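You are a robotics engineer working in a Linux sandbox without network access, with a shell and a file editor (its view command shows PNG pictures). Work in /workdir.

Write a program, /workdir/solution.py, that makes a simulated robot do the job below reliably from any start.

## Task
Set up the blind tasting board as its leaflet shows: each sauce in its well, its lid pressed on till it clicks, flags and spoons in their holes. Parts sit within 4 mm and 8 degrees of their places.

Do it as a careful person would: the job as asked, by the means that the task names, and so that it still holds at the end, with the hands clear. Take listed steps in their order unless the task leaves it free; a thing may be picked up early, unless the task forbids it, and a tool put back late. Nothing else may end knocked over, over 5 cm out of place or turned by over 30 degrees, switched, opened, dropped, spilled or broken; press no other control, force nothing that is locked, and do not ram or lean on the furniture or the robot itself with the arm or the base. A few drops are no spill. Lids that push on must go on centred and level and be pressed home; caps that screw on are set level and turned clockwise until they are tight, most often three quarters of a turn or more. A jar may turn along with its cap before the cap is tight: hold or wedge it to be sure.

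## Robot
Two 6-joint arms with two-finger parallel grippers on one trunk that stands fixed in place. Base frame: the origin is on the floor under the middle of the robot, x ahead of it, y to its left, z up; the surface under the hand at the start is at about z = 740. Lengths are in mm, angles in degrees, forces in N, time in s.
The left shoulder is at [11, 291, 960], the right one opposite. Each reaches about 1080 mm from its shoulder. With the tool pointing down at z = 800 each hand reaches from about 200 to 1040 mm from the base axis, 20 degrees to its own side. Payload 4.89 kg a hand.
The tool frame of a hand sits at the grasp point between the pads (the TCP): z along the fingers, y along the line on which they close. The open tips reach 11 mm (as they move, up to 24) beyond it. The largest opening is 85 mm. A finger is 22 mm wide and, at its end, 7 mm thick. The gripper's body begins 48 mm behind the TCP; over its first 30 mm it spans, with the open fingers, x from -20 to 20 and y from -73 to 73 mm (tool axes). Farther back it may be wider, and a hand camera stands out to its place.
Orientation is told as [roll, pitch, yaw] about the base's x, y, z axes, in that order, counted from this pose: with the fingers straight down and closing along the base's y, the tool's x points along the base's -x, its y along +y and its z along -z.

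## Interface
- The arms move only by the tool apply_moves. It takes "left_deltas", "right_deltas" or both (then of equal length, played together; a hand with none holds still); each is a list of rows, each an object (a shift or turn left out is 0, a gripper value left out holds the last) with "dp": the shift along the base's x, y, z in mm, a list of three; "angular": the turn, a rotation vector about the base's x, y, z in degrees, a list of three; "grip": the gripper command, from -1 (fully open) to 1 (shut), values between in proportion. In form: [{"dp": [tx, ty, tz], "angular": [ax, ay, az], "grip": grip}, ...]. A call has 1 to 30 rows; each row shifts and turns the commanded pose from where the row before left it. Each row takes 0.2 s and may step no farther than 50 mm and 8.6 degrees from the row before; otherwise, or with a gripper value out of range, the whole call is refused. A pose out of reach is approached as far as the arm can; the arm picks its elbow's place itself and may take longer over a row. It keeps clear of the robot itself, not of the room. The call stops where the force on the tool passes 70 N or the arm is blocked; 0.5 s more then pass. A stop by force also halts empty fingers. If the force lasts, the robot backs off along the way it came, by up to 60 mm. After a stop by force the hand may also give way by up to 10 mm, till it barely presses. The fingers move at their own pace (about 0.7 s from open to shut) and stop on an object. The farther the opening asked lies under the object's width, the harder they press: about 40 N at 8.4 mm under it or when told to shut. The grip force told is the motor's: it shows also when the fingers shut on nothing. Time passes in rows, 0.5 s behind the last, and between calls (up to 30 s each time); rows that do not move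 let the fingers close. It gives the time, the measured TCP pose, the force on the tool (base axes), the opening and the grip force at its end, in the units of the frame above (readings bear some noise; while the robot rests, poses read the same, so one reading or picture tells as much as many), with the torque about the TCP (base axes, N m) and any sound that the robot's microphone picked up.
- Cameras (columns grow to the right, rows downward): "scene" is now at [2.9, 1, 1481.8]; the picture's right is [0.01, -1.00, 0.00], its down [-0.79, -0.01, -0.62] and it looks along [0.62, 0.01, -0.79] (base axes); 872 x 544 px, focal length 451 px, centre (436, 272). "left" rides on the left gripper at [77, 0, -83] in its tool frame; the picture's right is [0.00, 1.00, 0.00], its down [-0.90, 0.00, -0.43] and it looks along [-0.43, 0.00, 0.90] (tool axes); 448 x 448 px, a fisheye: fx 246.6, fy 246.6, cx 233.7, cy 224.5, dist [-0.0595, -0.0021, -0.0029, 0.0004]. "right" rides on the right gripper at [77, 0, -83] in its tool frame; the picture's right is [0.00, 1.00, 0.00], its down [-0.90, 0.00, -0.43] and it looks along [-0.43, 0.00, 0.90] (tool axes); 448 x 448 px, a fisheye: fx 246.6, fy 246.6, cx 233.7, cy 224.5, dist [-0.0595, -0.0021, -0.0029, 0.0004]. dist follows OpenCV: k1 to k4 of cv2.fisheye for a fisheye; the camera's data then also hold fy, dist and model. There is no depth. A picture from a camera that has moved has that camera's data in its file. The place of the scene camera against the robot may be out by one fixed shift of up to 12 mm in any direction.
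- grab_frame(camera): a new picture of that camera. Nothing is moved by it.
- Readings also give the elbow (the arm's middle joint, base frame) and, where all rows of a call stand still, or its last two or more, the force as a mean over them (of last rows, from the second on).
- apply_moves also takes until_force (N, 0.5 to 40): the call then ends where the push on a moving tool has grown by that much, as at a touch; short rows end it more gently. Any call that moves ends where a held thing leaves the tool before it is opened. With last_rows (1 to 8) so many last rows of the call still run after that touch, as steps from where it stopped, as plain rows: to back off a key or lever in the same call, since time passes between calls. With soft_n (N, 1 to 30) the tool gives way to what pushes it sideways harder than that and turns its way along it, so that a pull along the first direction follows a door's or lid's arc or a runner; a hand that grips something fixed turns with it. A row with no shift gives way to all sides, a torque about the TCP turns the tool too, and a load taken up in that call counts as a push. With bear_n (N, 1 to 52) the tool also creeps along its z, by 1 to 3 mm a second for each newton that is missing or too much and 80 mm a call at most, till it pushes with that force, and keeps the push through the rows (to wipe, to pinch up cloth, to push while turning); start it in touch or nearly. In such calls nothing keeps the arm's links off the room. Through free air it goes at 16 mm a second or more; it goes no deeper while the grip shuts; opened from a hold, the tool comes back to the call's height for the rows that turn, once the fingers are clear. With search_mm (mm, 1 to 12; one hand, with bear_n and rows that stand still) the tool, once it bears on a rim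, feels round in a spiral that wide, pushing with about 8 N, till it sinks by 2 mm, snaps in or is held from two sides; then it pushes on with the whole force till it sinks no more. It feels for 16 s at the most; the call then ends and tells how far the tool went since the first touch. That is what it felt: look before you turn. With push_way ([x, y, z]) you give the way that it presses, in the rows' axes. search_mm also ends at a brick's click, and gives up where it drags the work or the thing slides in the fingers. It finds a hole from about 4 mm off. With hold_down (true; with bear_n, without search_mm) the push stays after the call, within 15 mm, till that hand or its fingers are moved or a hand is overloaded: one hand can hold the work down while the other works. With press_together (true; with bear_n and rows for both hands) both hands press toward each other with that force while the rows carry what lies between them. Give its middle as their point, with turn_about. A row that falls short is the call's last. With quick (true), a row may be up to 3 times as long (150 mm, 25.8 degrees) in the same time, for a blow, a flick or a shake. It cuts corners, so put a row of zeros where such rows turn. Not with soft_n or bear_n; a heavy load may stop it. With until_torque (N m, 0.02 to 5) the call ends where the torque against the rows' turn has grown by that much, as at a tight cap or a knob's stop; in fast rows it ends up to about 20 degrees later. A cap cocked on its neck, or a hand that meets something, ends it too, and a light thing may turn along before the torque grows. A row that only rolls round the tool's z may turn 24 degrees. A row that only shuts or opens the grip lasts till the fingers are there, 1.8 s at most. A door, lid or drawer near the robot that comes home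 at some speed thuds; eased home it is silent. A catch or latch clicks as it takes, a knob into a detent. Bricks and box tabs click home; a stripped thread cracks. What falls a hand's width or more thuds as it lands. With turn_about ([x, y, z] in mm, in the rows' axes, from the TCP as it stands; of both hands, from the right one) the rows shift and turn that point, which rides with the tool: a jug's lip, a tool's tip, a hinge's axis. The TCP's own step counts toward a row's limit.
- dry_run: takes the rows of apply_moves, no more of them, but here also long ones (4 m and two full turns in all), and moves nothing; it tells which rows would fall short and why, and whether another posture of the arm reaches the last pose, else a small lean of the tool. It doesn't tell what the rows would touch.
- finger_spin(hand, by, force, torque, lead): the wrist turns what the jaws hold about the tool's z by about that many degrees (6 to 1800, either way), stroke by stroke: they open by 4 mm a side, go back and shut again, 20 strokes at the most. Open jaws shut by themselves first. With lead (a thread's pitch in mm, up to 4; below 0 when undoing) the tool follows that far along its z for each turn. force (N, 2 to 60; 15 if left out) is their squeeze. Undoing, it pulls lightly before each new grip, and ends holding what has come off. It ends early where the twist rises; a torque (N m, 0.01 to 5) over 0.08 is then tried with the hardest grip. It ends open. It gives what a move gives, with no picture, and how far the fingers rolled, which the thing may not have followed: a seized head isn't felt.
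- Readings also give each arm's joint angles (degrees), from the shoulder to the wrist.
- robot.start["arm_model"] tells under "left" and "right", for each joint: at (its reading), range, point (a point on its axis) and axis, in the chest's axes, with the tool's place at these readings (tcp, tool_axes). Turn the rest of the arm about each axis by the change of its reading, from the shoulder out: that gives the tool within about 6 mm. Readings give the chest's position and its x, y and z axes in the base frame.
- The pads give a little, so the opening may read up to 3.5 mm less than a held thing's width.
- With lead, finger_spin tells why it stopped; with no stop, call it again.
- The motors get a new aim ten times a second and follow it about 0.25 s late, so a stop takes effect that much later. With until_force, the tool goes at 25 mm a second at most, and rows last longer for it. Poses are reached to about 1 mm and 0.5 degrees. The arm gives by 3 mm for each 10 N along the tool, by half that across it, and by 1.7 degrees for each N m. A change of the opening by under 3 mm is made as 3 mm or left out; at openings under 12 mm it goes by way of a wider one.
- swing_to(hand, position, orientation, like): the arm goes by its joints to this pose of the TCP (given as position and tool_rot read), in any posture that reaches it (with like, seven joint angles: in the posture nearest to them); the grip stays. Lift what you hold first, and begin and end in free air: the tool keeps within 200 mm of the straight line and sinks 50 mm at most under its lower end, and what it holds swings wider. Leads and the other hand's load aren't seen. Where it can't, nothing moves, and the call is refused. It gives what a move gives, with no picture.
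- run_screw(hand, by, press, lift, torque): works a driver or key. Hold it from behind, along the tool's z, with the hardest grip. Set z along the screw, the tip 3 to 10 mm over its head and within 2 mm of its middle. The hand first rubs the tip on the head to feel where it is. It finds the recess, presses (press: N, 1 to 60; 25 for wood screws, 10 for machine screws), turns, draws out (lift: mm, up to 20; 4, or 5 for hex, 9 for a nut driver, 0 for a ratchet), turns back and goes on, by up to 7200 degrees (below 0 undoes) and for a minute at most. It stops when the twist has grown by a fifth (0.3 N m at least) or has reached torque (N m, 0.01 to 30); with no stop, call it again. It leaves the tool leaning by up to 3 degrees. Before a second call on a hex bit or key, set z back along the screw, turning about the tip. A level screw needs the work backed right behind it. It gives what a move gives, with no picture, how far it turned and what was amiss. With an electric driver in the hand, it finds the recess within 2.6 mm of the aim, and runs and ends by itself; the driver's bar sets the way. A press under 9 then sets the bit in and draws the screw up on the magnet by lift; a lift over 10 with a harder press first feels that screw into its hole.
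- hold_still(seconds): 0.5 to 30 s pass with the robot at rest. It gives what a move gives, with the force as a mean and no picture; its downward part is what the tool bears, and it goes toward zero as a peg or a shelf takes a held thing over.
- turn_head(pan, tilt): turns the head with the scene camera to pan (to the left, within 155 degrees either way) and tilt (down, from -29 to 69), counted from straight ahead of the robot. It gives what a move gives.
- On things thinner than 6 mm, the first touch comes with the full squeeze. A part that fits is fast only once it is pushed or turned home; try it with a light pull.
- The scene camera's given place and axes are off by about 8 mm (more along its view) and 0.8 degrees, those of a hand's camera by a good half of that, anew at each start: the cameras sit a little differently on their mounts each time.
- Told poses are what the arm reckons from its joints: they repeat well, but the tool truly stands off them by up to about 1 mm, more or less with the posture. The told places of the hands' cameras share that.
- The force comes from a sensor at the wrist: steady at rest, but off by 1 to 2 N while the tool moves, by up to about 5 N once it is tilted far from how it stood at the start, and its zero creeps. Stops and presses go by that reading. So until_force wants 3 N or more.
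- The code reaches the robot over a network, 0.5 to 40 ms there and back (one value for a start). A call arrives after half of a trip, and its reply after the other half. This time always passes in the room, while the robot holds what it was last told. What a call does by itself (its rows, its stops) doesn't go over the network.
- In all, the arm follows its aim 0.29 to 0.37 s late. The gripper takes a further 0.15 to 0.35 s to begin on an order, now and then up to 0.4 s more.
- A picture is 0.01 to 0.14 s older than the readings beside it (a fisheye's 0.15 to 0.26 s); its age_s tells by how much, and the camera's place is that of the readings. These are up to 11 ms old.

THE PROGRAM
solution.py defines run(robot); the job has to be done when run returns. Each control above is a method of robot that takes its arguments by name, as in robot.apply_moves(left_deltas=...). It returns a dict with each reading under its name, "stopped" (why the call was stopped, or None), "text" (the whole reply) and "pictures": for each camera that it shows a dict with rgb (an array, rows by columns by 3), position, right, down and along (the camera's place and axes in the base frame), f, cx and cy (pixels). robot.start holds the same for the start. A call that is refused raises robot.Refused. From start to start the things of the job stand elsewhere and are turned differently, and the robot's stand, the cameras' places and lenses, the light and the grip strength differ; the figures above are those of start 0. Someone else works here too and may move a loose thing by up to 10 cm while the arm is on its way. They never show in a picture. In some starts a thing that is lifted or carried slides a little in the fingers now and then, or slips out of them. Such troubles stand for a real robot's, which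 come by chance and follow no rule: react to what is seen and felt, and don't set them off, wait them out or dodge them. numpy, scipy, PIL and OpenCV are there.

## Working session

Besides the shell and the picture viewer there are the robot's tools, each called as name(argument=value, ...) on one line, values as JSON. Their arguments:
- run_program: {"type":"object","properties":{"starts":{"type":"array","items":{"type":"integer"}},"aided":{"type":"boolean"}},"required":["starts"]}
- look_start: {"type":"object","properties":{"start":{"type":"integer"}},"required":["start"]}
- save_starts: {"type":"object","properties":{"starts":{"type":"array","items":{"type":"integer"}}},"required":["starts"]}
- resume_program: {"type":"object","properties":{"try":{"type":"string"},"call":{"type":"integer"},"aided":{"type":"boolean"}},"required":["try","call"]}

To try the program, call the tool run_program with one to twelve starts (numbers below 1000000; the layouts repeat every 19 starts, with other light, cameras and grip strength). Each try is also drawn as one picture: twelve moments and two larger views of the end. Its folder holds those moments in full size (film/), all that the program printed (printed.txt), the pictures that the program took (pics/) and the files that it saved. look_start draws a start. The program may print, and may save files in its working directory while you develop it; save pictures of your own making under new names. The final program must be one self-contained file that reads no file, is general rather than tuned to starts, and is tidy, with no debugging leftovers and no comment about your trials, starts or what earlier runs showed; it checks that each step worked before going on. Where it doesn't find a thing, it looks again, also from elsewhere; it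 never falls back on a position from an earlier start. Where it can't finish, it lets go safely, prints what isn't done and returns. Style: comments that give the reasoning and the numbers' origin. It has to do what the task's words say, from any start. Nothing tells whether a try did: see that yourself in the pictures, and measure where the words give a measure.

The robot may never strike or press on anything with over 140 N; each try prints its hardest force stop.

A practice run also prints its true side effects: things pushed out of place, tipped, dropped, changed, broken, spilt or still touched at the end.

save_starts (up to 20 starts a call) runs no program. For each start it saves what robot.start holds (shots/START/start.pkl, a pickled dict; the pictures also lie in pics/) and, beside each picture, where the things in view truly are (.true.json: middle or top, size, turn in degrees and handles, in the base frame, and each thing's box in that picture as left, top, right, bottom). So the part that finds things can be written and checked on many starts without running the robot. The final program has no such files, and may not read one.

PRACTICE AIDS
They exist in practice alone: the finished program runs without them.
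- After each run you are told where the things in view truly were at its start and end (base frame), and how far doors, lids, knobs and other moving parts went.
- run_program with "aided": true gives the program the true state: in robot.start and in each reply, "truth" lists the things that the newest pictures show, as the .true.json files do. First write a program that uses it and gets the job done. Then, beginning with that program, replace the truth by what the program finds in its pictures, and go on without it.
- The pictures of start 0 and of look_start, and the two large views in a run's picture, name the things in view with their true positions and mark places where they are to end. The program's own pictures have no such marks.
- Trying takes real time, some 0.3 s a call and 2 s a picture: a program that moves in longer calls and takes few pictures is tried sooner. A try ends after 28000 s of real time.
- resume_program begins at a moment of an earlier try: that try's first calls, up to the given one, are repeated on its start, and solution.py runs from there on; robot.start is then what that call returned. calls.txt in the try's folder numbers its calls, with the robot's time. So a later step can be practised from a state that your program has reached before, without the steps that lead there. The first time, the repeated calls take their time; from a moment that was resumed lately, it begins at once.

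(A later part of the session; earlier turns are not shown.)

```bash
cd /workdir; cut -c1-190 runs/011_start0/notes.txt
```

```text
[18] calibrated right [ 0.71  0.49  5.02  0.11 -0.54  0.51] [551.93  38.27] -0.05 [198.85 194.28 190.76]
[23] rack [693.43 -18.97] -4.21
[29] grip -50 0 cost 3.74
[40] picked ketchup [ 422.43 -244.95  781.  ] before [ 0.47 -0.28  0.  ] held [ 0.17 -0.57  0.  ] 16.97 0.96 offset [0.43 0.16 2.6 ] 41.7
[45] over the well slide [0.29 0.32 0.  ] 16.91 0.92 board [552.01  38.4 ] -0.03
[47] lowered 0.1 aim [ 0.56 -0.03]
[51] seated ('ketchup', array([0.62, 0.3 ]))
[57] grip -10 0 cost 9.9
[67] picked mustard [774.4  -53.39 781.  ] before [ 0.94 -0.22  0.  ] held [0.97 0.18 0.  ] 17.18 1.0 offset [0.15 0.52 4.  ] 41.7
[73] over the well slide [-0.31 -0.13  0.  ] 17.19 0.98 board [551.87  38.23] -0.02
[79] lowered 0.1 aim [0.48 0.4 ]
[83] seated ('mustard', array([-0.39,  0.13]))
[89] grip 50 0 cost 2.18
[99] picked barbecue [ 427.18 -156.33  781.  ] before [-0.16  0.41  0.  ] held [-0.16  0.36  0.  ] 16.97 0.9 offset [0.73 0.6  3.8 ] 41.7
[104] over the well slide [-0.12 -0.31  0.  ] 16.98 1.0 board [552.04  38.23] -0.02
[106] lowered 0.49 aim [-0.03 -0.32]
[110] seated ('barbecue', array([-0.52, -0.5 ]))
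[116] grip 0 0 cost 1.25
[126] picked mayonnaise [ 615.75 -266.85  781.  ] before [-0.85  0.55  0.  ] held [-0.65  0.65  0.  ] 16.0 0.81 offset [-0.49  0.82  3.6 ] 41.1
[129] STOP stopped in row 7 (right hand): the held thing left the tool; the commanded pose is now the measured one
[129] SETBACK seat_jar ('mayonnaise',) it slipped out of the fingers stopped in row 7 (right hand): the held thing left the tool; the commanded pose is now the measured one
[182] calibrated left [ 1.01 -1.63 -2.07  0.1  -0.13 -0.13] [552.04  37.92] -0.02 [180.87 179.31 175.07]
[203] SETBACK seat_jar ('mayonnaise',) it is not to be seen None
[260] SETBACK seat_jar ('mayonnaise',) it is not to be seen None
[306] SETBACK seat_jar ('mayonnaise',) it is no longer where it was None
[368] SETBACK seat_jar ('mayonnaise',) it is not to be seen None
[377] grip 0 0 cost 1.09
[387] picked burger sauce [ 492.59 -256.85  781.  ] before [0.51 0.01 0.  ] held [0.45 0.25 0.  ] 17.08 0.9 offset [-0.26  0.3   3.5 ] 42.0
[392] over the well slide [-0.02  0.23  0.  ] 17.16 0.9 board [551.95  38.27] -0.03
[397] lowered -0.0 aim [0.07 0.2 ]
[401] seated ('burger sauce', array([-0.16,  0.46]))
[407] grip 0 0 cost 0.3
[417] picked relish [ 763.42 -265.56  781.  ] before [0.69 0.16 0.  ] held [0.68 0.8  0.  ] 17.2 0.94 offset [0.19 0.35 3.8 ] 42.0
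[423] over the well slide [0.16 0.49 0.  ] 17.18 1.0 board [552.01  38.1 ] -0.05
[430] lowered 0.0 aim [ 0.41 -0.3 ]
[434] seated ('relish', array([ 0.06, -0.41]))
[439] SETBACK cap_jar ('ketchup',) it is no longer where it was None
[444] SETBACK cap_jar ('ketchup',) it is no longer where it was None
[453] grip -30 0 cost 8.65
[463] picked lid [777.41 149.99 752.  ] before [ 0.2  -0.28  0.  ] held [ 0.15 -0.22  0.  ] 22.7 1.0 offset [  0.48  -0.11 -13.1 ] 45.6
[469] over the jar slide [0.39 0.45 0.  ] 22.74 0.98 board [552.09  38.16] -0.0
[472] lowered 5.0 aim [-0.11 -0.65] False
[477] press from 1.3
[478]    press 1.1 4.4 None
[479]    press 0.9 9.9 None
[480]    press 0.6 13.9 None
[481]    press 0.5 18.6 None
[482]    press -0.4 20.9 snap
[486] capped True [-0.74  0.48]
[492] grip 50 0 cost 3.9
[503] picked lid [408.98 -64.42 752.  ] before [ 0.04 -0.23  0.  ] held [-0.07 -0.17  0.  ] 22.66 1.0 offset [ -0.25   0.4  -12.5 ] 45.6
[508] over the jar slide [ 0.59 -0.43  0.  ] 22.75 0.96 board [552.13  38.17] 0.02
[515] lowered 0.9 aim [-0.23  0.21] False
[520] press from 1.4
[521]    press 1.2 4.6 None
[522]    press 1.0 9.1 None
[523]    press -0.4 14.5 snap
[527] capped True [-0.21 -0.09]
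[533] grip -30 0 cost 1.82
[543] picked lid [439.74 212.63 752.  ] before [ 0.2  -0.17  0.  ] held [ 0.16 -0.35  0.  ] 22.71 0.98 offset [  0.05   0.11 -11.5 ] 45.3
[548] over the jar slide [-0.3   0.29  0.  ] 22.81 0.96 board [552.02  38.15] 0.03
[555] lowered 1.0 aim [-0.51  0.06] False
[560] press from 1.1
[561]    press 1.0 4.2 None
[562]    press 0.7 11.2 None
[563]    press 0.7 15.4 None
[564]    press 0.6 20.0 None
[565]    press -0.8 22.9 snap
[569] capped True [-0.51 -0.22]
[569] SETBACK cap_jar ('mayonnaise',) its jar is not in its well None
[570] SETBACK cap_jar ('mayonnaise',) its jar is not in its well None
[571] SETBACK cap_jar ('mayonnaise',) its jar is not in its well None
[572] SETBACK cap_jar ('mayonnaise',) its jar is not in its well None
[573] SETBACK cap_jar ('mayonnaise',) its jar is not in its well None
[579] grip 0 0 cost 0.52
[589] picked lid [546.46 292.98 752.  ] before [-0.11  0.1   0.  ] held [-0.13  0.31  0.  ] 22.86 0.96 offset [ -0.33   0.07 -11.2 ] 45.3
[594] over the jar slide [3.65 0.17 0.  ] 23.66 0.69 board [552.26  38.23] -0.06
[602] lowered -3.2 aim [-0.39 -0.03] False
[607] press from 1.3
[608]    press 1.1 4.8 None
[609]    press 1.0 9.2 None
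[610]    press -0.3 14.1 snap
[614] capped True [-0.27  0.09]
[620] grip 30 0 cost 1.82
[627] SETBACK cap_jar ('relish',) it is no longer where it was None
[633] grip 30 0 cost 1.6
[640] SETBACK cap_jar ('relish',) it is no longer where it was None
[646] grip 30 0 cost 1.88
[653] SETBACK cap_jar ('relish',) it is no longer where it was None
[659] grip 30 0 cost 1.62
[666] SETBACK cap_jar ('relish',) it is no longer where it was None
[672] grip 30 0 cost 1.87
[679] SETBACK cap_jar ('relish',) it is no longer where it was None
[685] slots [5 0 3 2 4 1 7 6] [0.1  0.08 0.05 0.18 0.12 0.21 0.07 0.11] [[53.0, 64.0, 97.0], [86.0, 66.0, 81.0], [46.0, 87.0, 84.0], [113.0, 59.0, 74.0], [40.0, 35.0, 32.0], [94.0, 89.0, 84.
[685] rack [693.8 -18.8] -4.33
[690] over the slot white [0.1  0.01] 0.01
[696] picked white hole [-0.26  0.18] tip [ -0.01  -0.07 -85.5 ] 4.8
[703] over the hole [551.93  38.08] -0.06 [ 0.16 -0.17]
[706] lowered 0.5 aim [0.35 0.49]
[706] inserted 0.5 in tool axes [ 0.49 -0.35 -0.5 ]
[714] over the slot blue [-0.28 -0.46] 0.02
[724] picked blue hole [0.01 0.4 ] tip [  0.21  -0.41 -85.8 ] 4.8
[730] over the hole [552.03  38.44] -0.05 [ 0.01 -0.46]
[733] lowered 0.0 aim [ 0.05 -0.46]
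[733] inserted 0.0 in tool axes [-0.46 -0.05 -0.  ]
[741] over the slot pink [0.06 0.43] 0.04
[747] picked pink hole [-0.06  0.09] tip [  0.08   0.11 -84.5 ] 4.8
[753] over the hole [551.57  38.23] -0.04 [ 0.21 -0.36]
[754] lowered 0.2 aim [ 0.24 -0.27]
[754] inserted 0.2 in tool axes [-0.27 -0.24 -0.2 ]
[762] over the slot teal [0.18 0.41] -0.0
[768] picked teal hole [-0.37 -0.46] tip [ -0.28  -0.51 -84.6 ] 4.8
[774] over the hole [551.87  38.45] -0.03 [ 0.1  -0.81]
[776] lowered 7.9 aim [-0.17  0.61]
[777] searched [ 1.3  3.1 -8.3] None [-1.5, -0.7, 6.9]
[777] inserted -0.4 in tool axes [ 2.96 -0.28  0.4 ]
[786] over the slot black [-0.05 -0.17] 0.02
[792] picked black hole [-0.15 -0.05] tip [  0.35  -0.34 -84.3 ] 4.8
[800] over the hole [551.83  38.25] -0.05 [ 0.23 -0.48]
[806] lowered -0.0 aim [-0.63  0.75]
[806] inserted -0.0 in tool axes [0.75 0.63 0.  ]
[814] over the slot purple [-0.31  0.19] -0.06
[820] picked purple hole [ 0.06 -0.31] tip [  0.4    0.23 -84.1 ] 4.8
[826] over the hole [551.64  38.07] -0.04 [ 0.22 -0.41]
[827] lowered 19.4 aim [ 0.07 -0.18]
[828] STOP stopped in row 3 (left hand): it sank and bears again, or is held from two sides; the commanded pose is now the measured one
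[828] searched [ -0.3   0.2 -19.3] stopped in row 3 (left hand): it sank and bears again, or is held from two sides; the commanded pose is now the measured one [1.0, -0.8, -0.1]
[828] inserted 0.1 in tool axes [ 0.9   0.09 -0.09]
[837] over the slot back spoon [0.47 0.08] 0.0
[844] picked back spoon hole [ 0.53 -0.48] tip [  -0.17   -0.79 -100.9 ] 4.5
[850] over the hole [551.99  38.23] -0.01 [-0.25 -0.32]
[853] lowered -0.2 aim [-0.32 -0.09]
[853] inserted -0.2 in tool axes [ 0.1  -0.31  0.2 ]
[861] over the slot front spoon [ 0.08 -0.08] 0.06
[868] picked front spoon hole [ 0.33 -0.25] tip [  -0.41    0.04 -101.9 ] 4.5
[874] over the hole [552.23  38.1 ] -0.03 None
[880] lowered 19.7 aim [0.3  0.49]
[881] STOP stopped in row 3 (right hand): it sank and bears again, or is held from two sides; the commanded pose is now the measured one
[881] searched [  0.    0.3 -19.7] stopped in row 3 (right hand): it sank and bears again, or is held from two sides; the commanded pose is now the measured one [-0.6, 0.2, 1.1]
[881] inserted 0.0 in tool axes [-0.44 -0.24 -0.01]
```

```bash
cd /workdir; cat dev/build.sh; cat dev/src/a_head.py dev/src/c_round.py
```

```text
cd /workdir/dev/src; cat a_head.py c_round.py d_rack.py b_arm.py e_job.py x_hook.py > /workdir/solution.py; python -m py_compile /workdir/solution.py
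"""Sets up the blind tasting board."""
import cv2
import numpy as np
from scipy.optimize import least_squares, linear_sum_assignment
from scipy.spatial.transform import Rotation

TABLE = 740.0
BOARD_TOP = TABLE + 26
BOARD_FRONT, BOARD_BACK, BOARD_RIGHT, BOARD_LEFT = -74.2, 64.0, -193.0, 127.5
STRIPE_FRONT, STRIPE_BACK, STRIPE_RIGHT, STRIPE_LEFT = -68.6, -61.4, -183.1, 117.5
WELLS = {"ketchup": (32, -92), "mustard": (32, 0), "barbecue": (32, 92),
         "mayonnaise": (-32, -92), "burger sauce": (-32, 0), "relish": (-32, 92)}
FLAG_HOLES = {"white": (32, -135), "blue": (32, -43), "pink": (32, 49),
              "teal": (-32, -135), "black": (-32, -43), "purple": (-32, 49)}
SPOON_HOLES = [(32, -175), (-32, -175)]
SMALL_HOLES = np.array(list(FLAG_HOLES.values()) + SPOON_HOLES, float)


def unit(yaw):
    return np.array([np.cos(np.radians(yaw)), np.sin(np.radians(yaw))])


def at_height(xy, z):
    xy = np.asarray(xy, float)
    return np.concatenate([xy[..., :2], np.broadcast_to(z, xy.shape[:-1])[..., None]], -1)


class Frame:
    """A place and a turn on the table: the first axis points away from the robot, the second to its left."""

    def __init__(self, x, y, yaw):
        self.xy, self.yaw = np.array([x, y], float), float(yaw)
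        self.axes = np.array([unit(yaw), unit(yaw + 90)])

    def world(self, ab):
        return self.xy + np.asarray(ab, float) @ self.axes

    def local(self, xy):
        return (np.asarray(xy, float)[..., :2] - self.xy) @ self.axes.T


class View:
    """One picture with its camera."""

    def __init__(self, picture, mount=np.zeros(6), white=np.full(3, 200.0)):
        self.picture, self.gain = picture, (200 / white).astype(np.float32)
        axes = np.stack([picture["right"], picture["down"], picture["along"]], 1)
        self.position = picture["position"] + axes @ mount[:3]
        self.axes = axes @ Rotation.from_rotvec(mount[3:], degrees=True).as_matrix()
        self.focal = np.array([picture["f"], picture.get("fy", picture["f"])])
        self.centre = np.array([picture["cx"], picture["cy"]])
        self.dist = picture["dist"] if picture.get("model") == "fisheye" else None

    def _bend(self, angle):
        return np.polyval([*self.dist[::-1], 1.0], angle * angle)

    def project(self, points):
        p = (np.asarray(points, float) - self.position) @ self.axes
        if self.dist is None:
            return self.centre + self.focal * p[..., :2] / np.maximum(p[..., 2:], 1e-6)
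        r = np.maximum(np.hypot(p[..., 0], p[..., 1]), 1e-9)
        angle = np.minimum(np.arctan2(r, p[..., 2]), 1.5)
        return self.centre + self.focal * p[..., :2] * (angle * self._bend(angle) / r)[..., None]

    def on_level(self, uv, z):
        """The points at the height z that these pixels look at."""
        m = (np.asarray(uv, float) - self.centre) / self.focal
        if self.dist is None:
            ray = at_height(m, 1.0)
        else:
            bent = np.maximum(np.hypot(m[..., 0], m[..., 1]), 1e-9)
            angle = bent
            for _ in range(8):
                angle = bent / self._bend(angle)
            ray = at_height(m * (np.sin(angle) / bent)[..., None], np.cos(angle))
        ray = ray @ self.axes.T
        return self.position + ray * ((z - self.position[2]) / ray[..., 2])[..., None]

    def sample(self, points):
        uv = self.project(points).astype(np.float32)
        return cv2.remap(self.picture["rgb"] * self.gain, uv[..., 0], uv[..., 1], cv2.INTER_CUBIC).clip(0)


class Plan:
    """A picture redrawn as seen from straight above, true to scale for things at the height z."""

    def __init__(self, view, frame, half, z, step):
        self.frame, self.step = frame, step
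        self.a, self.b = (step * np.arange(-int(h / step), int(h / step) + 1) for h in half)
        self.xy = frame.world(np.stack(np.meshgrid(self.a, self.b, indexing="ij"), -1))
        self.rgb = view.sample(at_height(self.xy, z))


def lightness(rgb):
    return np.log(rgb.mean(-1) + 4)


def greyness(rgb):
    return np.log((rgb[..., 2] + 4) / (rgb[..., 0] + 4))


def mean_under(image, mask):
    return cv2.filter2D(image, -1, mask.astype(np.float32) / mask.sum(), borderType=cv2.BORDER_REPLICATE)


def box(ab, a0, a1, b0, b1, grow=0):
    return (ab[..., 0] > a0 - grow) & (ab[..., 0] < a1 + grow) & (ab[..., 1] > b0 - grow) & (ab[..., 1] < b1 + grow)


def find_board(view, around, half, yaws):
    plan = Plan(view, Frame(*around, 0), np.add(half, 220), BOARD_TOP, 2.5)
    grey, light = greyness(plan.rgb).clip(-0.9, 0.2), lightness(plan.rgb)
    r = np.arange(-88, 89) * plan.step
    offsets = np.stack(np.meshgrid(r, r, indexing="ij"), -1)
    best = (-9, None)
    for yaw in yaws:
        ab = Frame(0, 0, yaw).local(offsets)
        outline = BOARD_FRONT, BOARD_BACK, BOARD_RIGHT, BOARD_LEFT
        stripe = STRIPE_FRONT, STRIPE_BACK, STRIPE_RIGHT, STRIPE_LEFT
        slab = mean_under(grey, box(ab, *outline)) - mean_under(grey, box(ab, *outline, 20) & ~box(ab, *outline))
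        line = mean_under(light, box(ab, *stripe)) - mean_under(light, box(ab, *stripe, 7) & ~box(ab, *stripe))
        score = (slab.clip(0) * line.clip(0))[88:-88, 88:-88]
        i, j = np.unravel_index(score.argmax(), score.shape)
        if score[i, j] > best[0]:
            best = score[i, j], Frame(*plan.xy[i + 88, j + 88], yaw)
    return best[1] if best[0] > 0.15 else None


def hole_offset(view, frame, z):
    """How far from the frame's origin an empty small hole lies, or None if there is none within 3.5 mm."""
    plan = Plan(view, frame, (11, 11), z, 0.4)
    light, shift = plan.rgb.mean(-1), np.zeros(2)
    for _ in range(4):
        r = np.hypot(plan.a[:, None] - shift[0], plan.b - shift[1])
        rim = light[(r > 5.5) & (r < 7.5)]
        level = np.median(rim)
        weight = (0.8 * level - light).clip(0) * (r < 5.5) + 1e-6
        shift = np.array([weight.sum(1) @ plan.a, weight.sum(0) @ plan.b]) / weight.sum()
    clean = light[r < 2].mean() < 0.6 * level and rim.std() < 0.15 * level
    return shift if clean and np.hypot(*shift) < 3.5 else None


def board_marks(view, board):
    """Finds the small holes and points of the stripe within 3 mm of where this board pose has them.

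    Each row gives the mark's place on the board, the direction in which it is sharp, and its pixel."""
    step, marks = 0.4, []

    def add(ab, shift, way):
        marks.append([*ab, *way, *view.project(at_height(board.world(np.add(ab, shift)), BOARD_TOP))])

    def patch(ab, half):
        plan = Plan(view, Frame(*board.world(ab), board.yaw), half, BOARD_TOP, step)
        return plan.rgb.mean(-1), plan.a, plan.b

    for hole in SMALL_HOLES:
        shift = hole_offset(view, Frame(*board.world(hole), board.yaw), BOARD_TOP)
        if shift is not None:
            add(hole, shift, (1, 0))
            add(hole, shift, (0, 1))

    def crossing(profile, along, rising):
        """Where the profile steps between grey and white, if that step is clean."""
        slope = np.gradient(cv2.GaussianBlur(profile[None], (0, 0), 1.5)[0]) * (1 if rising else -1)
        k = slope[5:-5].argmax() + 5
        if slope[k] < 0.04 * profile.max() or not 5 < k < len(slope) - 6:
            return None
        weight = slope[k - 4:k + 5].clip(0) ** 2
        return weight @ along[k - 4:k + 5] / weight.sum()

    middle, width = (STRIPE_FRONT + STRIPE_BACK) / 2, STRIPE_BACK - STRIPE_FRONT
    for b in np.linspace(STRIPE_RIGHT + 10, STRIPE_LEFT - 10, 12):
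        light, a, _ = patch((middle, b), (9, 5))
        edges = [crossing(light.mean(1), a, rising) for rising in (True, False)]
        if None not in edges and abs(edges[1] - edges[0] - width) < 1.2:
            add((middle, b), (np.mean(edges), 0), (1, 0))
    for end, rising in ((STRIPE_RIGHT, True), (STRIPE_LEFT, False)):
        light, _, b = patch((middle, end), (1.5, 6))
        edge = crossing(light.mean(0), b, rising)
        if edge is not None:
            add((middle, end), (0, edge), (0, 1))
    return np.array(marks).reshape(-1, 6)


def mark_errors(view, board, marks):
    seen = board.local(view.on_level(marks[:, 4:], BOARD_TOP))
    return ((seen - marks[:, :2]) * marks[:, 2:4]).sum(1)


def align_board(view, board, reach):
    """Shifts a board pose by up to reach, to where its stripe and holes best match the picture."""
    plan = Plan(view, board, (80 + reach, 200 + reach), BOARD_TOP, 1.0)
    ab = np.stack(np.meshgrid(np.arange(-80, 81), np.arange(-200, 201), indexing="ij"), -1)
    r = np.linalg.norm(ab[:, :, None] - SMALL_HOLES, axis=-1).min(-1)
    stripe = STRIPE_FRONT, STRIPE_BACK, STRIPE_RIGHT, STRIPE_LEFT
    light = lightness(plan.rgb)
    score = (mean_under(light, box(ab, *stripe)) - mean_under(light, box(ab, *stripe, 4) & ~box(ab, *stripe))
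             + mean_under(light, (r > 4) & (r < 7)) - mean_under(light, r < 3))[80:-80, 200:-200]
    i, j = np.unravel_index(score.argmax(), score.shape)
    return Frame(*plan.xy[i + 80, j + 200], board.yaw)


def fit_board(view, board):
    """The board's pose as this picture shows it, or None."""
    for _ in range(2):
        marks = board_marks(view, board)
        if min(marks[:, 2].sum() / 5, marks[:, 3].sum() / 2) < 1:
            return None
        fit = least_squares(lambda p: mark_errors(view, Frame(*p), marks), [*board.xy, board.yaw],
                            loss="cauchy", f_scale=0.3)
        board = Frame(*fit.x)
    return board if np.median(abs(fit.fun)) < 0.5 else None


def fit_mount(pictures, board, mount):
    """How a hand camera truly sits: the correction under which all its pictures show the same board."""
    for _ in range(3):
        views = [View(p, mount) for p in pictures]
        marks = [board_marks(v, align_board(v, board, 25)) for v in views]

        def errors(p):
            found = [mark_errors(View(q, p[3:]), Frame(*p[:3]), m) for q, m in zip(pictures, marks)]
            return np.concatenate(found + [p[3:] / [50, 50, 50, 5, 5, 5]])

        fit = least_squares(errors, [*board.xy, board.yaw, *mount], loss="soft_l1", f_scale=0.4)
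        board, mount = Frame(*fit.x[:3]), fit.x[3:]
    return (mount, board) if len(fit.fun) > 60 and np.median(abs(fit.fun)) < 0.4 else None


def stripe_white(view, board):
    ab = np.linspace([-65, STRIPE_RIGHT + 15], [-65, STRIPE_LEFT - 15], 30)
    return np.median(view.sample(at_height(board.world(ab), BOARD_TOP)[None])[0], 0)


JAR_HEIGHT, JAR_MOUTH, LID_HEIGHT, LID_RADIUS = 41.0, 16.6, 12.0, 23.0
SPOKES = unit(np.arange(0, 360, 7.5)).T


def pallor(rgb):
    return (rgb.min(-1) + 4) / (rgb.max(-1) + 4)


def blueness(rgb):
    return np.log(rgb[..., 2] + 10)


def around(view, centre, radii):
    """Colours on circles about a point: one row for each spoke, one column for each radius."""
    return view.sample(at_height(np.add(centre[:2], SPOKES[:, None] * np.array(radii, float)[:, None]), centre[2]))


def fit_circle(view, centre, radius, feature):
    """Fits a level circle to where the feature rises outward. Gives its middle, radius and the share of it seen."""
    circle, z = np.array([*centre[:2], radius], float), centre[2]
    for reach in (4.0, 2.5, 2.0):
        radii = circle[2] + np.arange(-reach - 1, reach + 1.1, 0.25)
        profiles = feature(around(view, [*circle[:2], z], radii))
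        profiles = (np.roll(profiles, 1, 0) + 2 * profiles + np.roll(profiles, -1, 0)) / 4
        slope = np.gradient(cv2.GaussianBlur(profiles, (9, 1), 2), axis=1)[:, 4:-4].clip(1e-5)
        weight = (slope / slope.max(1, keepdims=True)) ** 6
        edge = circle[:2] + SPOKES * (weight @ radii[4:-4] / weight.sum(1))[:, None]
        sharp = (slope.max(1) / np.median(slope.max(1))).clip(0, 1)

        def errors(c):
            return np.append((np.linalg.norm(edge - c[:2], axis=1) - c[2]) * sharp, 0.3 * (c[2] - radius))

        circle = least_squares(errors, circle, loss="cauchy", f_scale=0.5).x
    seen = np.mean((abs(errors(circle)[:-1]) < sharp) & (sharp > 0.3))
    return np.array([*circle[:2], z]), circle[2], seen


def fit_mouth(view, centre, sauce):
    return fit_circle(view, centre, JAR_MOUTH, pallor if sauce == "mayonnaise" else lambda rgb: rgb[..., 2])


def fit_lid(view, centre):
    return fit_circle(view, centre, LID_RADIUS, lambda rgb: -rgb[..., 2])


def sauce_in(view, centre):
    colours = around(view, centre, [4, 7, 10, 12]).reshape(-1, 3)
    colour = np.median(colours[pallor(colours) <= np.median(pallor(colours))], 0)
    red, green = colour[:2] - colour[2]
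    if max(red, green) < 12:
        return None
    hue = green / max(red, 1)
    if pallor(colour) > 0.66:
        return "mayonnaise" if 0.65 < hue < 1.05 and colour[0] > 70 else None
    if hue > 1.15:
        return "relish"
    if hue > 0.6:
        return "mustard"
    if hue < 0.14:
        return "ketchup"
    return "barbecue" if red < 68 else "burger sauce"


def bright_rings(view, frame, half, z, radius):
    plan = Plan(view, frame, np.add(half, 30), z, 1.5)
    r = np.hypot(*np.mgrid[-20:21, -20:21]) * plan.step - radius
    blue = blueness(plan.rgb)
    score = mean_under(blue, abs(r) < 1.6) - mean_under(blue, abs(r - 6.5) < 2)
    peaks = (score > 0.22) & (score == cv2.dilate(score, np.ones((15, 15))))
    return at_height(plan.xy[20:-20, 20:-20][peaks[20:-20, 20:-20]], z)


def jar_at(view, guess):
    """The sauce and the middle of the mouth of an open jar near this point, or None."""
    sauce = sauce_in(view, guess)
    if sauce is None:
        return None
    centre, radius, seen = fit_mouth(view, guess, sauce)
    inside, neck = pallor(around(view, centre, [12, 18])).T
    ring = np.median(neck - inside) / max(1 - np.median(inside), 0.1)
    if (seen > 0.55 and abs(radius - JAR_MOUTH) < 1.8 and sauce_in(view, centre) == sauce
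            and np.median(neck) > 0.68 and ring > (0.15 if sauce == "mayonnaise" else 0.4)):
        return sauce, centre
    return None


def lid_at(view, guess):
    if np.percentile(pallor(around(view, guess, [0, 6, 12, 17])), 10) < 0.85:
        return None
    centre, radius, seen = fit_lid(view, guess)
    top = around(view, centre, [0, 6, 12, 19])
    if seen > 0.6 and abs(radius - LID_RADIUS) < 1.5 and np.percentile(top, 5) > 0.6 * np.median(top) > 50:
        return "lid", centre
    return None


def find_parts(view, frame, half):
    """Name and top of each open jar and lid that stands on the table in this area."""
    jars = [jar_at(view, p) for p in bright_rings(view, frame, half, TABLE + JAR_HEIGHT, 18)]
    lids = [lid_at(view, p) for p in bright_rings(view, frame, half, TABLE + LID_HEIGHT, 20)]
    return ([jar for jar in jars if jar]
            + [lid for lid in lids if lid and np.mean(pallor(around(view, lid[1], [34])) < 0.72) > 0.4])


def clutter(view, xy):
    """A map about xy of all that is neither bare wood nor flat tape."""
    plan = Plan(view, Frame(*xy, 0), (130, 130), TABLE + 15, 2.0)
    rgb = cv2.GaussianBlur(plan.rgb, (0, 0), 0.8)
    hue = (rgb[..., 1] - rgb[..., 2]) / np.maximum(rgb[..., 0] - rgb[..., 2], 1)
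    wood = (hue > 0.42) & (hue < 0.72) & (pallor(rgb) > 0.36) & (pallor(rgb) < 0.74)
    dark = ((rgb.max(-1) < 75) & ~wood).astype(np.uint8)
    tape = dark - cv2.morphologyEx(dark, cv2.MORPH_OPEN, cv2.getStructuringElement(cv2.MORPH_ELLIPSE, (13, 13)))
    other = cv2.morphologyEx((~wood & (tape == 0)).astype(np.uint8), cv2.MORPH_OPEN, np.ones((3, 3)))
    return cv2.GaussianBlur(other.astype(np.float32), (0, 0), 2.5)
```

```bash
cd /workdir; cat dev/src/d_rack.py dev/src/b_arm.py
```

```text
RACK_TOP, RACK_HALF = TABLE + 24, np.array([21.0, 172.0])
RACK_SLOTS = [(0, 154 - 44 * k) for k in range(8)]
FLAG_COLOURS = {"white": (118, 112, 108), "blue": (48, 59, 98), "pink": (98, 52, 65),
                "teal": (31, 73, 70), "black": (30, 27, 27), "purple": (74, 50, 83)}
NO_FLAG = (100, 82, 66)


def find_rack(view, frame, half):
    plan = Plan(view, frame, np.add(half, 200), RACK_TOP - 12, 2.5)
    rgb = plan.rgb
    hue = (rgb[..., 1] - rgb[..., 2]) / np.maximum(rgb[..., 0] - rgb[..., 2], 1)
    brown = (hue > 0.05) & (hue < 0.43) & (pallor(rgb) < 0.82) & (rgb[..., 0] > rgb[..., 1])
    brown = brown.astype(np.float32)
    offsets = np.moveaxis(np.mgrid[-80:81, -80:81], 0, -1) * plan.step
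    outline = -RACK_HALF[0], RACK_HALF[0], -RACK_HALF[1], RACK_HALF[1]
    green = np.log(rgb[..., 1] + 4)
    best = (0.0, None)
    for yaw in range(-36, 37, 2):
        ab = Frame(0, 0, yaw).local(offsets)
        inside, rim = box(ab, *outline), box(ab, *outline, 12) & ~box(ab, *outline)
        score = ((mean_under(brown, inside) - mean_under(brown, rim)).clip(0)
                 * (mean_under(green, rim) - mean_under(green, inside)).clip(0))[80:-80, 80:-80]
        i, j = np.unravel_index(score.argmax(), score.shape)
        if score[i, j] > best[0]:
            best = score[i, j], Frame(*plan.xy[i + 80, j + 80], frame.yaw + yaw)
    return best[1] if best[0] > 0.06 else None


def fit_rack(view, rack):
    """Fits the rack's outline: its top edges, and its foot on the sides that face the camera."""
    start, half = rack, RACK_HALF
    for reach in (9, 5, 3):
        across, edges = np.arange(-reach - 1.5, reach + 1.6, 0.5), []
        for axis, count in ((0, 24), (1, 5)):
            for sign in (-1, 1):
                out, along = np.eye(2)[axis] * sign, np.eye(2)[1 - axis]
                z = TABLE if rack.local(view.position) @ out > half[axis] else RACK_TOP
                for t in np.linspace(-1, 1, count) * (half[1 - axis] - 6):
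                    ab = out * half[axis] + (t + np.arange(-2, 3))[:, None, None] * along + across[:, None] * out
                    rgb = view.sample(at_height(rack.world(ab), z)).mean(0)
                    slope = np.gradient(cv2.GaussianBlur(rgb[None, :, 1], (7, 1), 1.5)[0])[3:-3]
                    k = slope.argmax()
                    if slope[k] > 0.012 * rgb[k + 3, 1] and pallor(rgb[[k, k + 6]]).max() < 0.8:
                        weight = (slope.clip(0) / slope[k]) ** 6
                        edges.append([*rack.world(ab[2, 3:-3].T @ weight / weight.sum()), *out, half[axis]])
        edges = np.array(edges).reshape(-1, 5)

        def errors(p):
            off = (Frame(*p).local(edges[:, :2]) * edges[:, 2:4]).sum(1) - edges[:, 4]
            return np.append(off, 0.02 * (p - [*start.xy, start.yaw]))

        fit = least_squares(errors, [*rack.xy, rack.yaw], loss="cauchy", f_scale=0.7)
        rack = Frame(*fit.x)
    good = abs(fit.fun[:-3]) < 1.2
    sides = [np.sum(good & (edges[:, 2:4] == out).all(1)) for out in ((1, 0), (-1, 0), (0, 1), (0, -1))]
    return rack if min(sides[:2]) >= 6 and sum(sides[:2]) >= 20 else None


def plate_colour(view, frame, ab, foot):
    b, z = np.meshgrid(np.arange(-9.0, 10), foot + np.arange(66.0, 82))
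    points = at_height(frame.world(np.add(ab, np.stack([0 * b - 2, b], -1))), z)
    return np.median(view.sample(points).reshape(-1, 3), 0)


def colour_distance(one, other):
    ratio = np.log(np.add(one, 4) / np.add(other, 4))
    return np.linalg.norm(ratio - 0.75 * ratio.mean())


NEAR_REACH, FAR_REACH = 300.0, 860.0
TOUCH = 3.5


class Setback(Exception):
    """A step did not come off and has to be tried anew."""


def turned(yaw, lean=0.0):
    return Rotation.from_euler("yz", [lean, yaw], degrees=True)


class Arm:
    def __init__(self, robot, side):
        self.robot, self.side, self.reading = robot, side, robot.start
        self.pivot = np.add(robot.start["arm_model"][side]["point"][0], robot.start["chest position"])[:2]
        self.mount, self.white = np.zeros(6), np.full(3, 200.0)
        self.calibrated = self.parked = self.clicked = False
        self.held_width = None

    @property
    def position(self):
        return np.array(self.reading[self.side + "_position"], float)

    @property
    def turn(self):
        return Rotation.from_euler("xyz", self.reading[self.side + "_tool_rot"], degrees=True)

    @property
    def gap(self):
        return self.reading[self.side + "_finger_gap"]

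    @property
    def lift_force(self):
        return self.reading[self.side + "_force"][2]

    def point(self, offset):
        return self.position + self.turn.apply(offset)

    def offset(self, point):
        return self.turn.inv().apply(point - self.position)

    def distance(self, xy):
        return np.linalg.norm(xy[:2] - self.pivot)

    def within_reach(self, xy):
        return self.pivot + (xy[:2] - self.pivot) * np.clip(self.distance(xy), NEAR_REACH, FAR_REACH) / self.distance(xy)

    def play(self, rows, **options):
        self.reading = self.robot.apply_moves(**{self.side + "_deltas": rows}, **options)
        self.parked = False
        self.clicked |= any(sound in str(self.reading.get("heard")) for sound in ("snap", "click"))
        if self.held_width and self.gap < self.held_width - 2.5:
            self.held_width = None
            raise Setback("it slipped out of the fingers")
        return not self.reading["stopped"]

    def look(self):
        self.play([{}])
        return View(self.robot.grab_frame(camera=self.side)["pictures"][self.side], self.mount, self.white)

    def grip(self, gap):
        self.play([{"grip": float(np.clip(1 - gap / 42.6, -1, 1))}])

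    def take(self, gap, width):
        self.grip(gap)
        if abs(self.gap - width) > 2.5:
            raise Setback("the fingers did not close on it")
        self.held_width = self.gap

    def let_go(self, gap):
        self.held_width = None
        self.grip(gap)

    def spin_to(self, turn):
        """The turn from here to there, never taking the way round behind the wrist."""
        return (turn * self.turn.inv()).as_rotvec(degrees=True)

    def go(self, position, turn=None, step=35, **options):
        start, position = self.position, np.array(position, float)
        ends = [t.as_euler("yxz", degrees=True) for t in (self.turn, self.turn if turn is None else turn)]
        n = int(max(np.linalg.norm(position - start) / step, np.linalg.norm(ends[1] - ends[0]) / 8)) + 1
        path = np.linspace(start, position, n + 1)
        out = path[:, :2] - self.pivot
        r = np.linalg.norm(out, axis=1)
        path[:, :2] = self.pivot + out * (np.maximum(r, min(r[0], r[-1], NEAR_REACH + 30)) / r)[:, None]
        turns = Rotation.from_euler("yxz", np.linspace(*ends, n + 1), degrees=True)
        rows = [{"dp": d.tolist()} for d in np.diff(path, axis=0)]
        if turn is not None:
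            for row, spin in zip(rows, (turns[1:] * turns[:-1].inv()).as_rotvec(degrees=True)):
                row["angular"] = spin.tolist()
        return all(self.play(rows[k:k + 30], **options) for k in range(0, n, 30))

    def move(self, position, turn=None, step=35):
        for _ in range(2):
            if not self.go(position, turn, step):
                raise Setback("the arm was stopped: " + self.reading["stopped"])
            if np.linalg.norm(self.position - position) < 4:
                return
        raise Setback("the arm fell short")

    def rise(self, z, step=35):
        if self.position[2] < z - 2:
            self.move([*self.position[:2], z], step=step)

    def travel(self, position, turn, height):
        height = max(height, position[2])
        self.rise(height)
        self.move([*position[:2], height], turn)
        if height > position[2] + 2:
            self.move(position)

    def lower(self, z, step=4, force=TOUCH):
        """Goes straight down to z; False if it touches something on the way."""
        return self.go([*self.position[:2], z], step=step, until_force=force)

    def centre(self, offset, xy, tolerance=0.35):
        for _ in range(5):
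            error = xy[:2] - self.point(offset)[:2]
            if np.linalg.norm(error) < tolerance:
                return
            self.go(self.position + [*error, 0])

    def can_reach(self, positions, turn):
        rows = [{"dp": d.tolist()} for d in np.diff([self.position, *positions], axis=0)]
        rows[0]["angular"] = self.spin_to(turn).tolist()
        return "fall short" not in self.robot.dry_run(**{self.side + "_deltas": rows})["text"]

    def park(self):
        if not self.parked:
            self.travel([*self.pivot + [270, 200 * np.sign(self.pivot[1])], 1030], turned(0), 1030)
            self.parked = True
```

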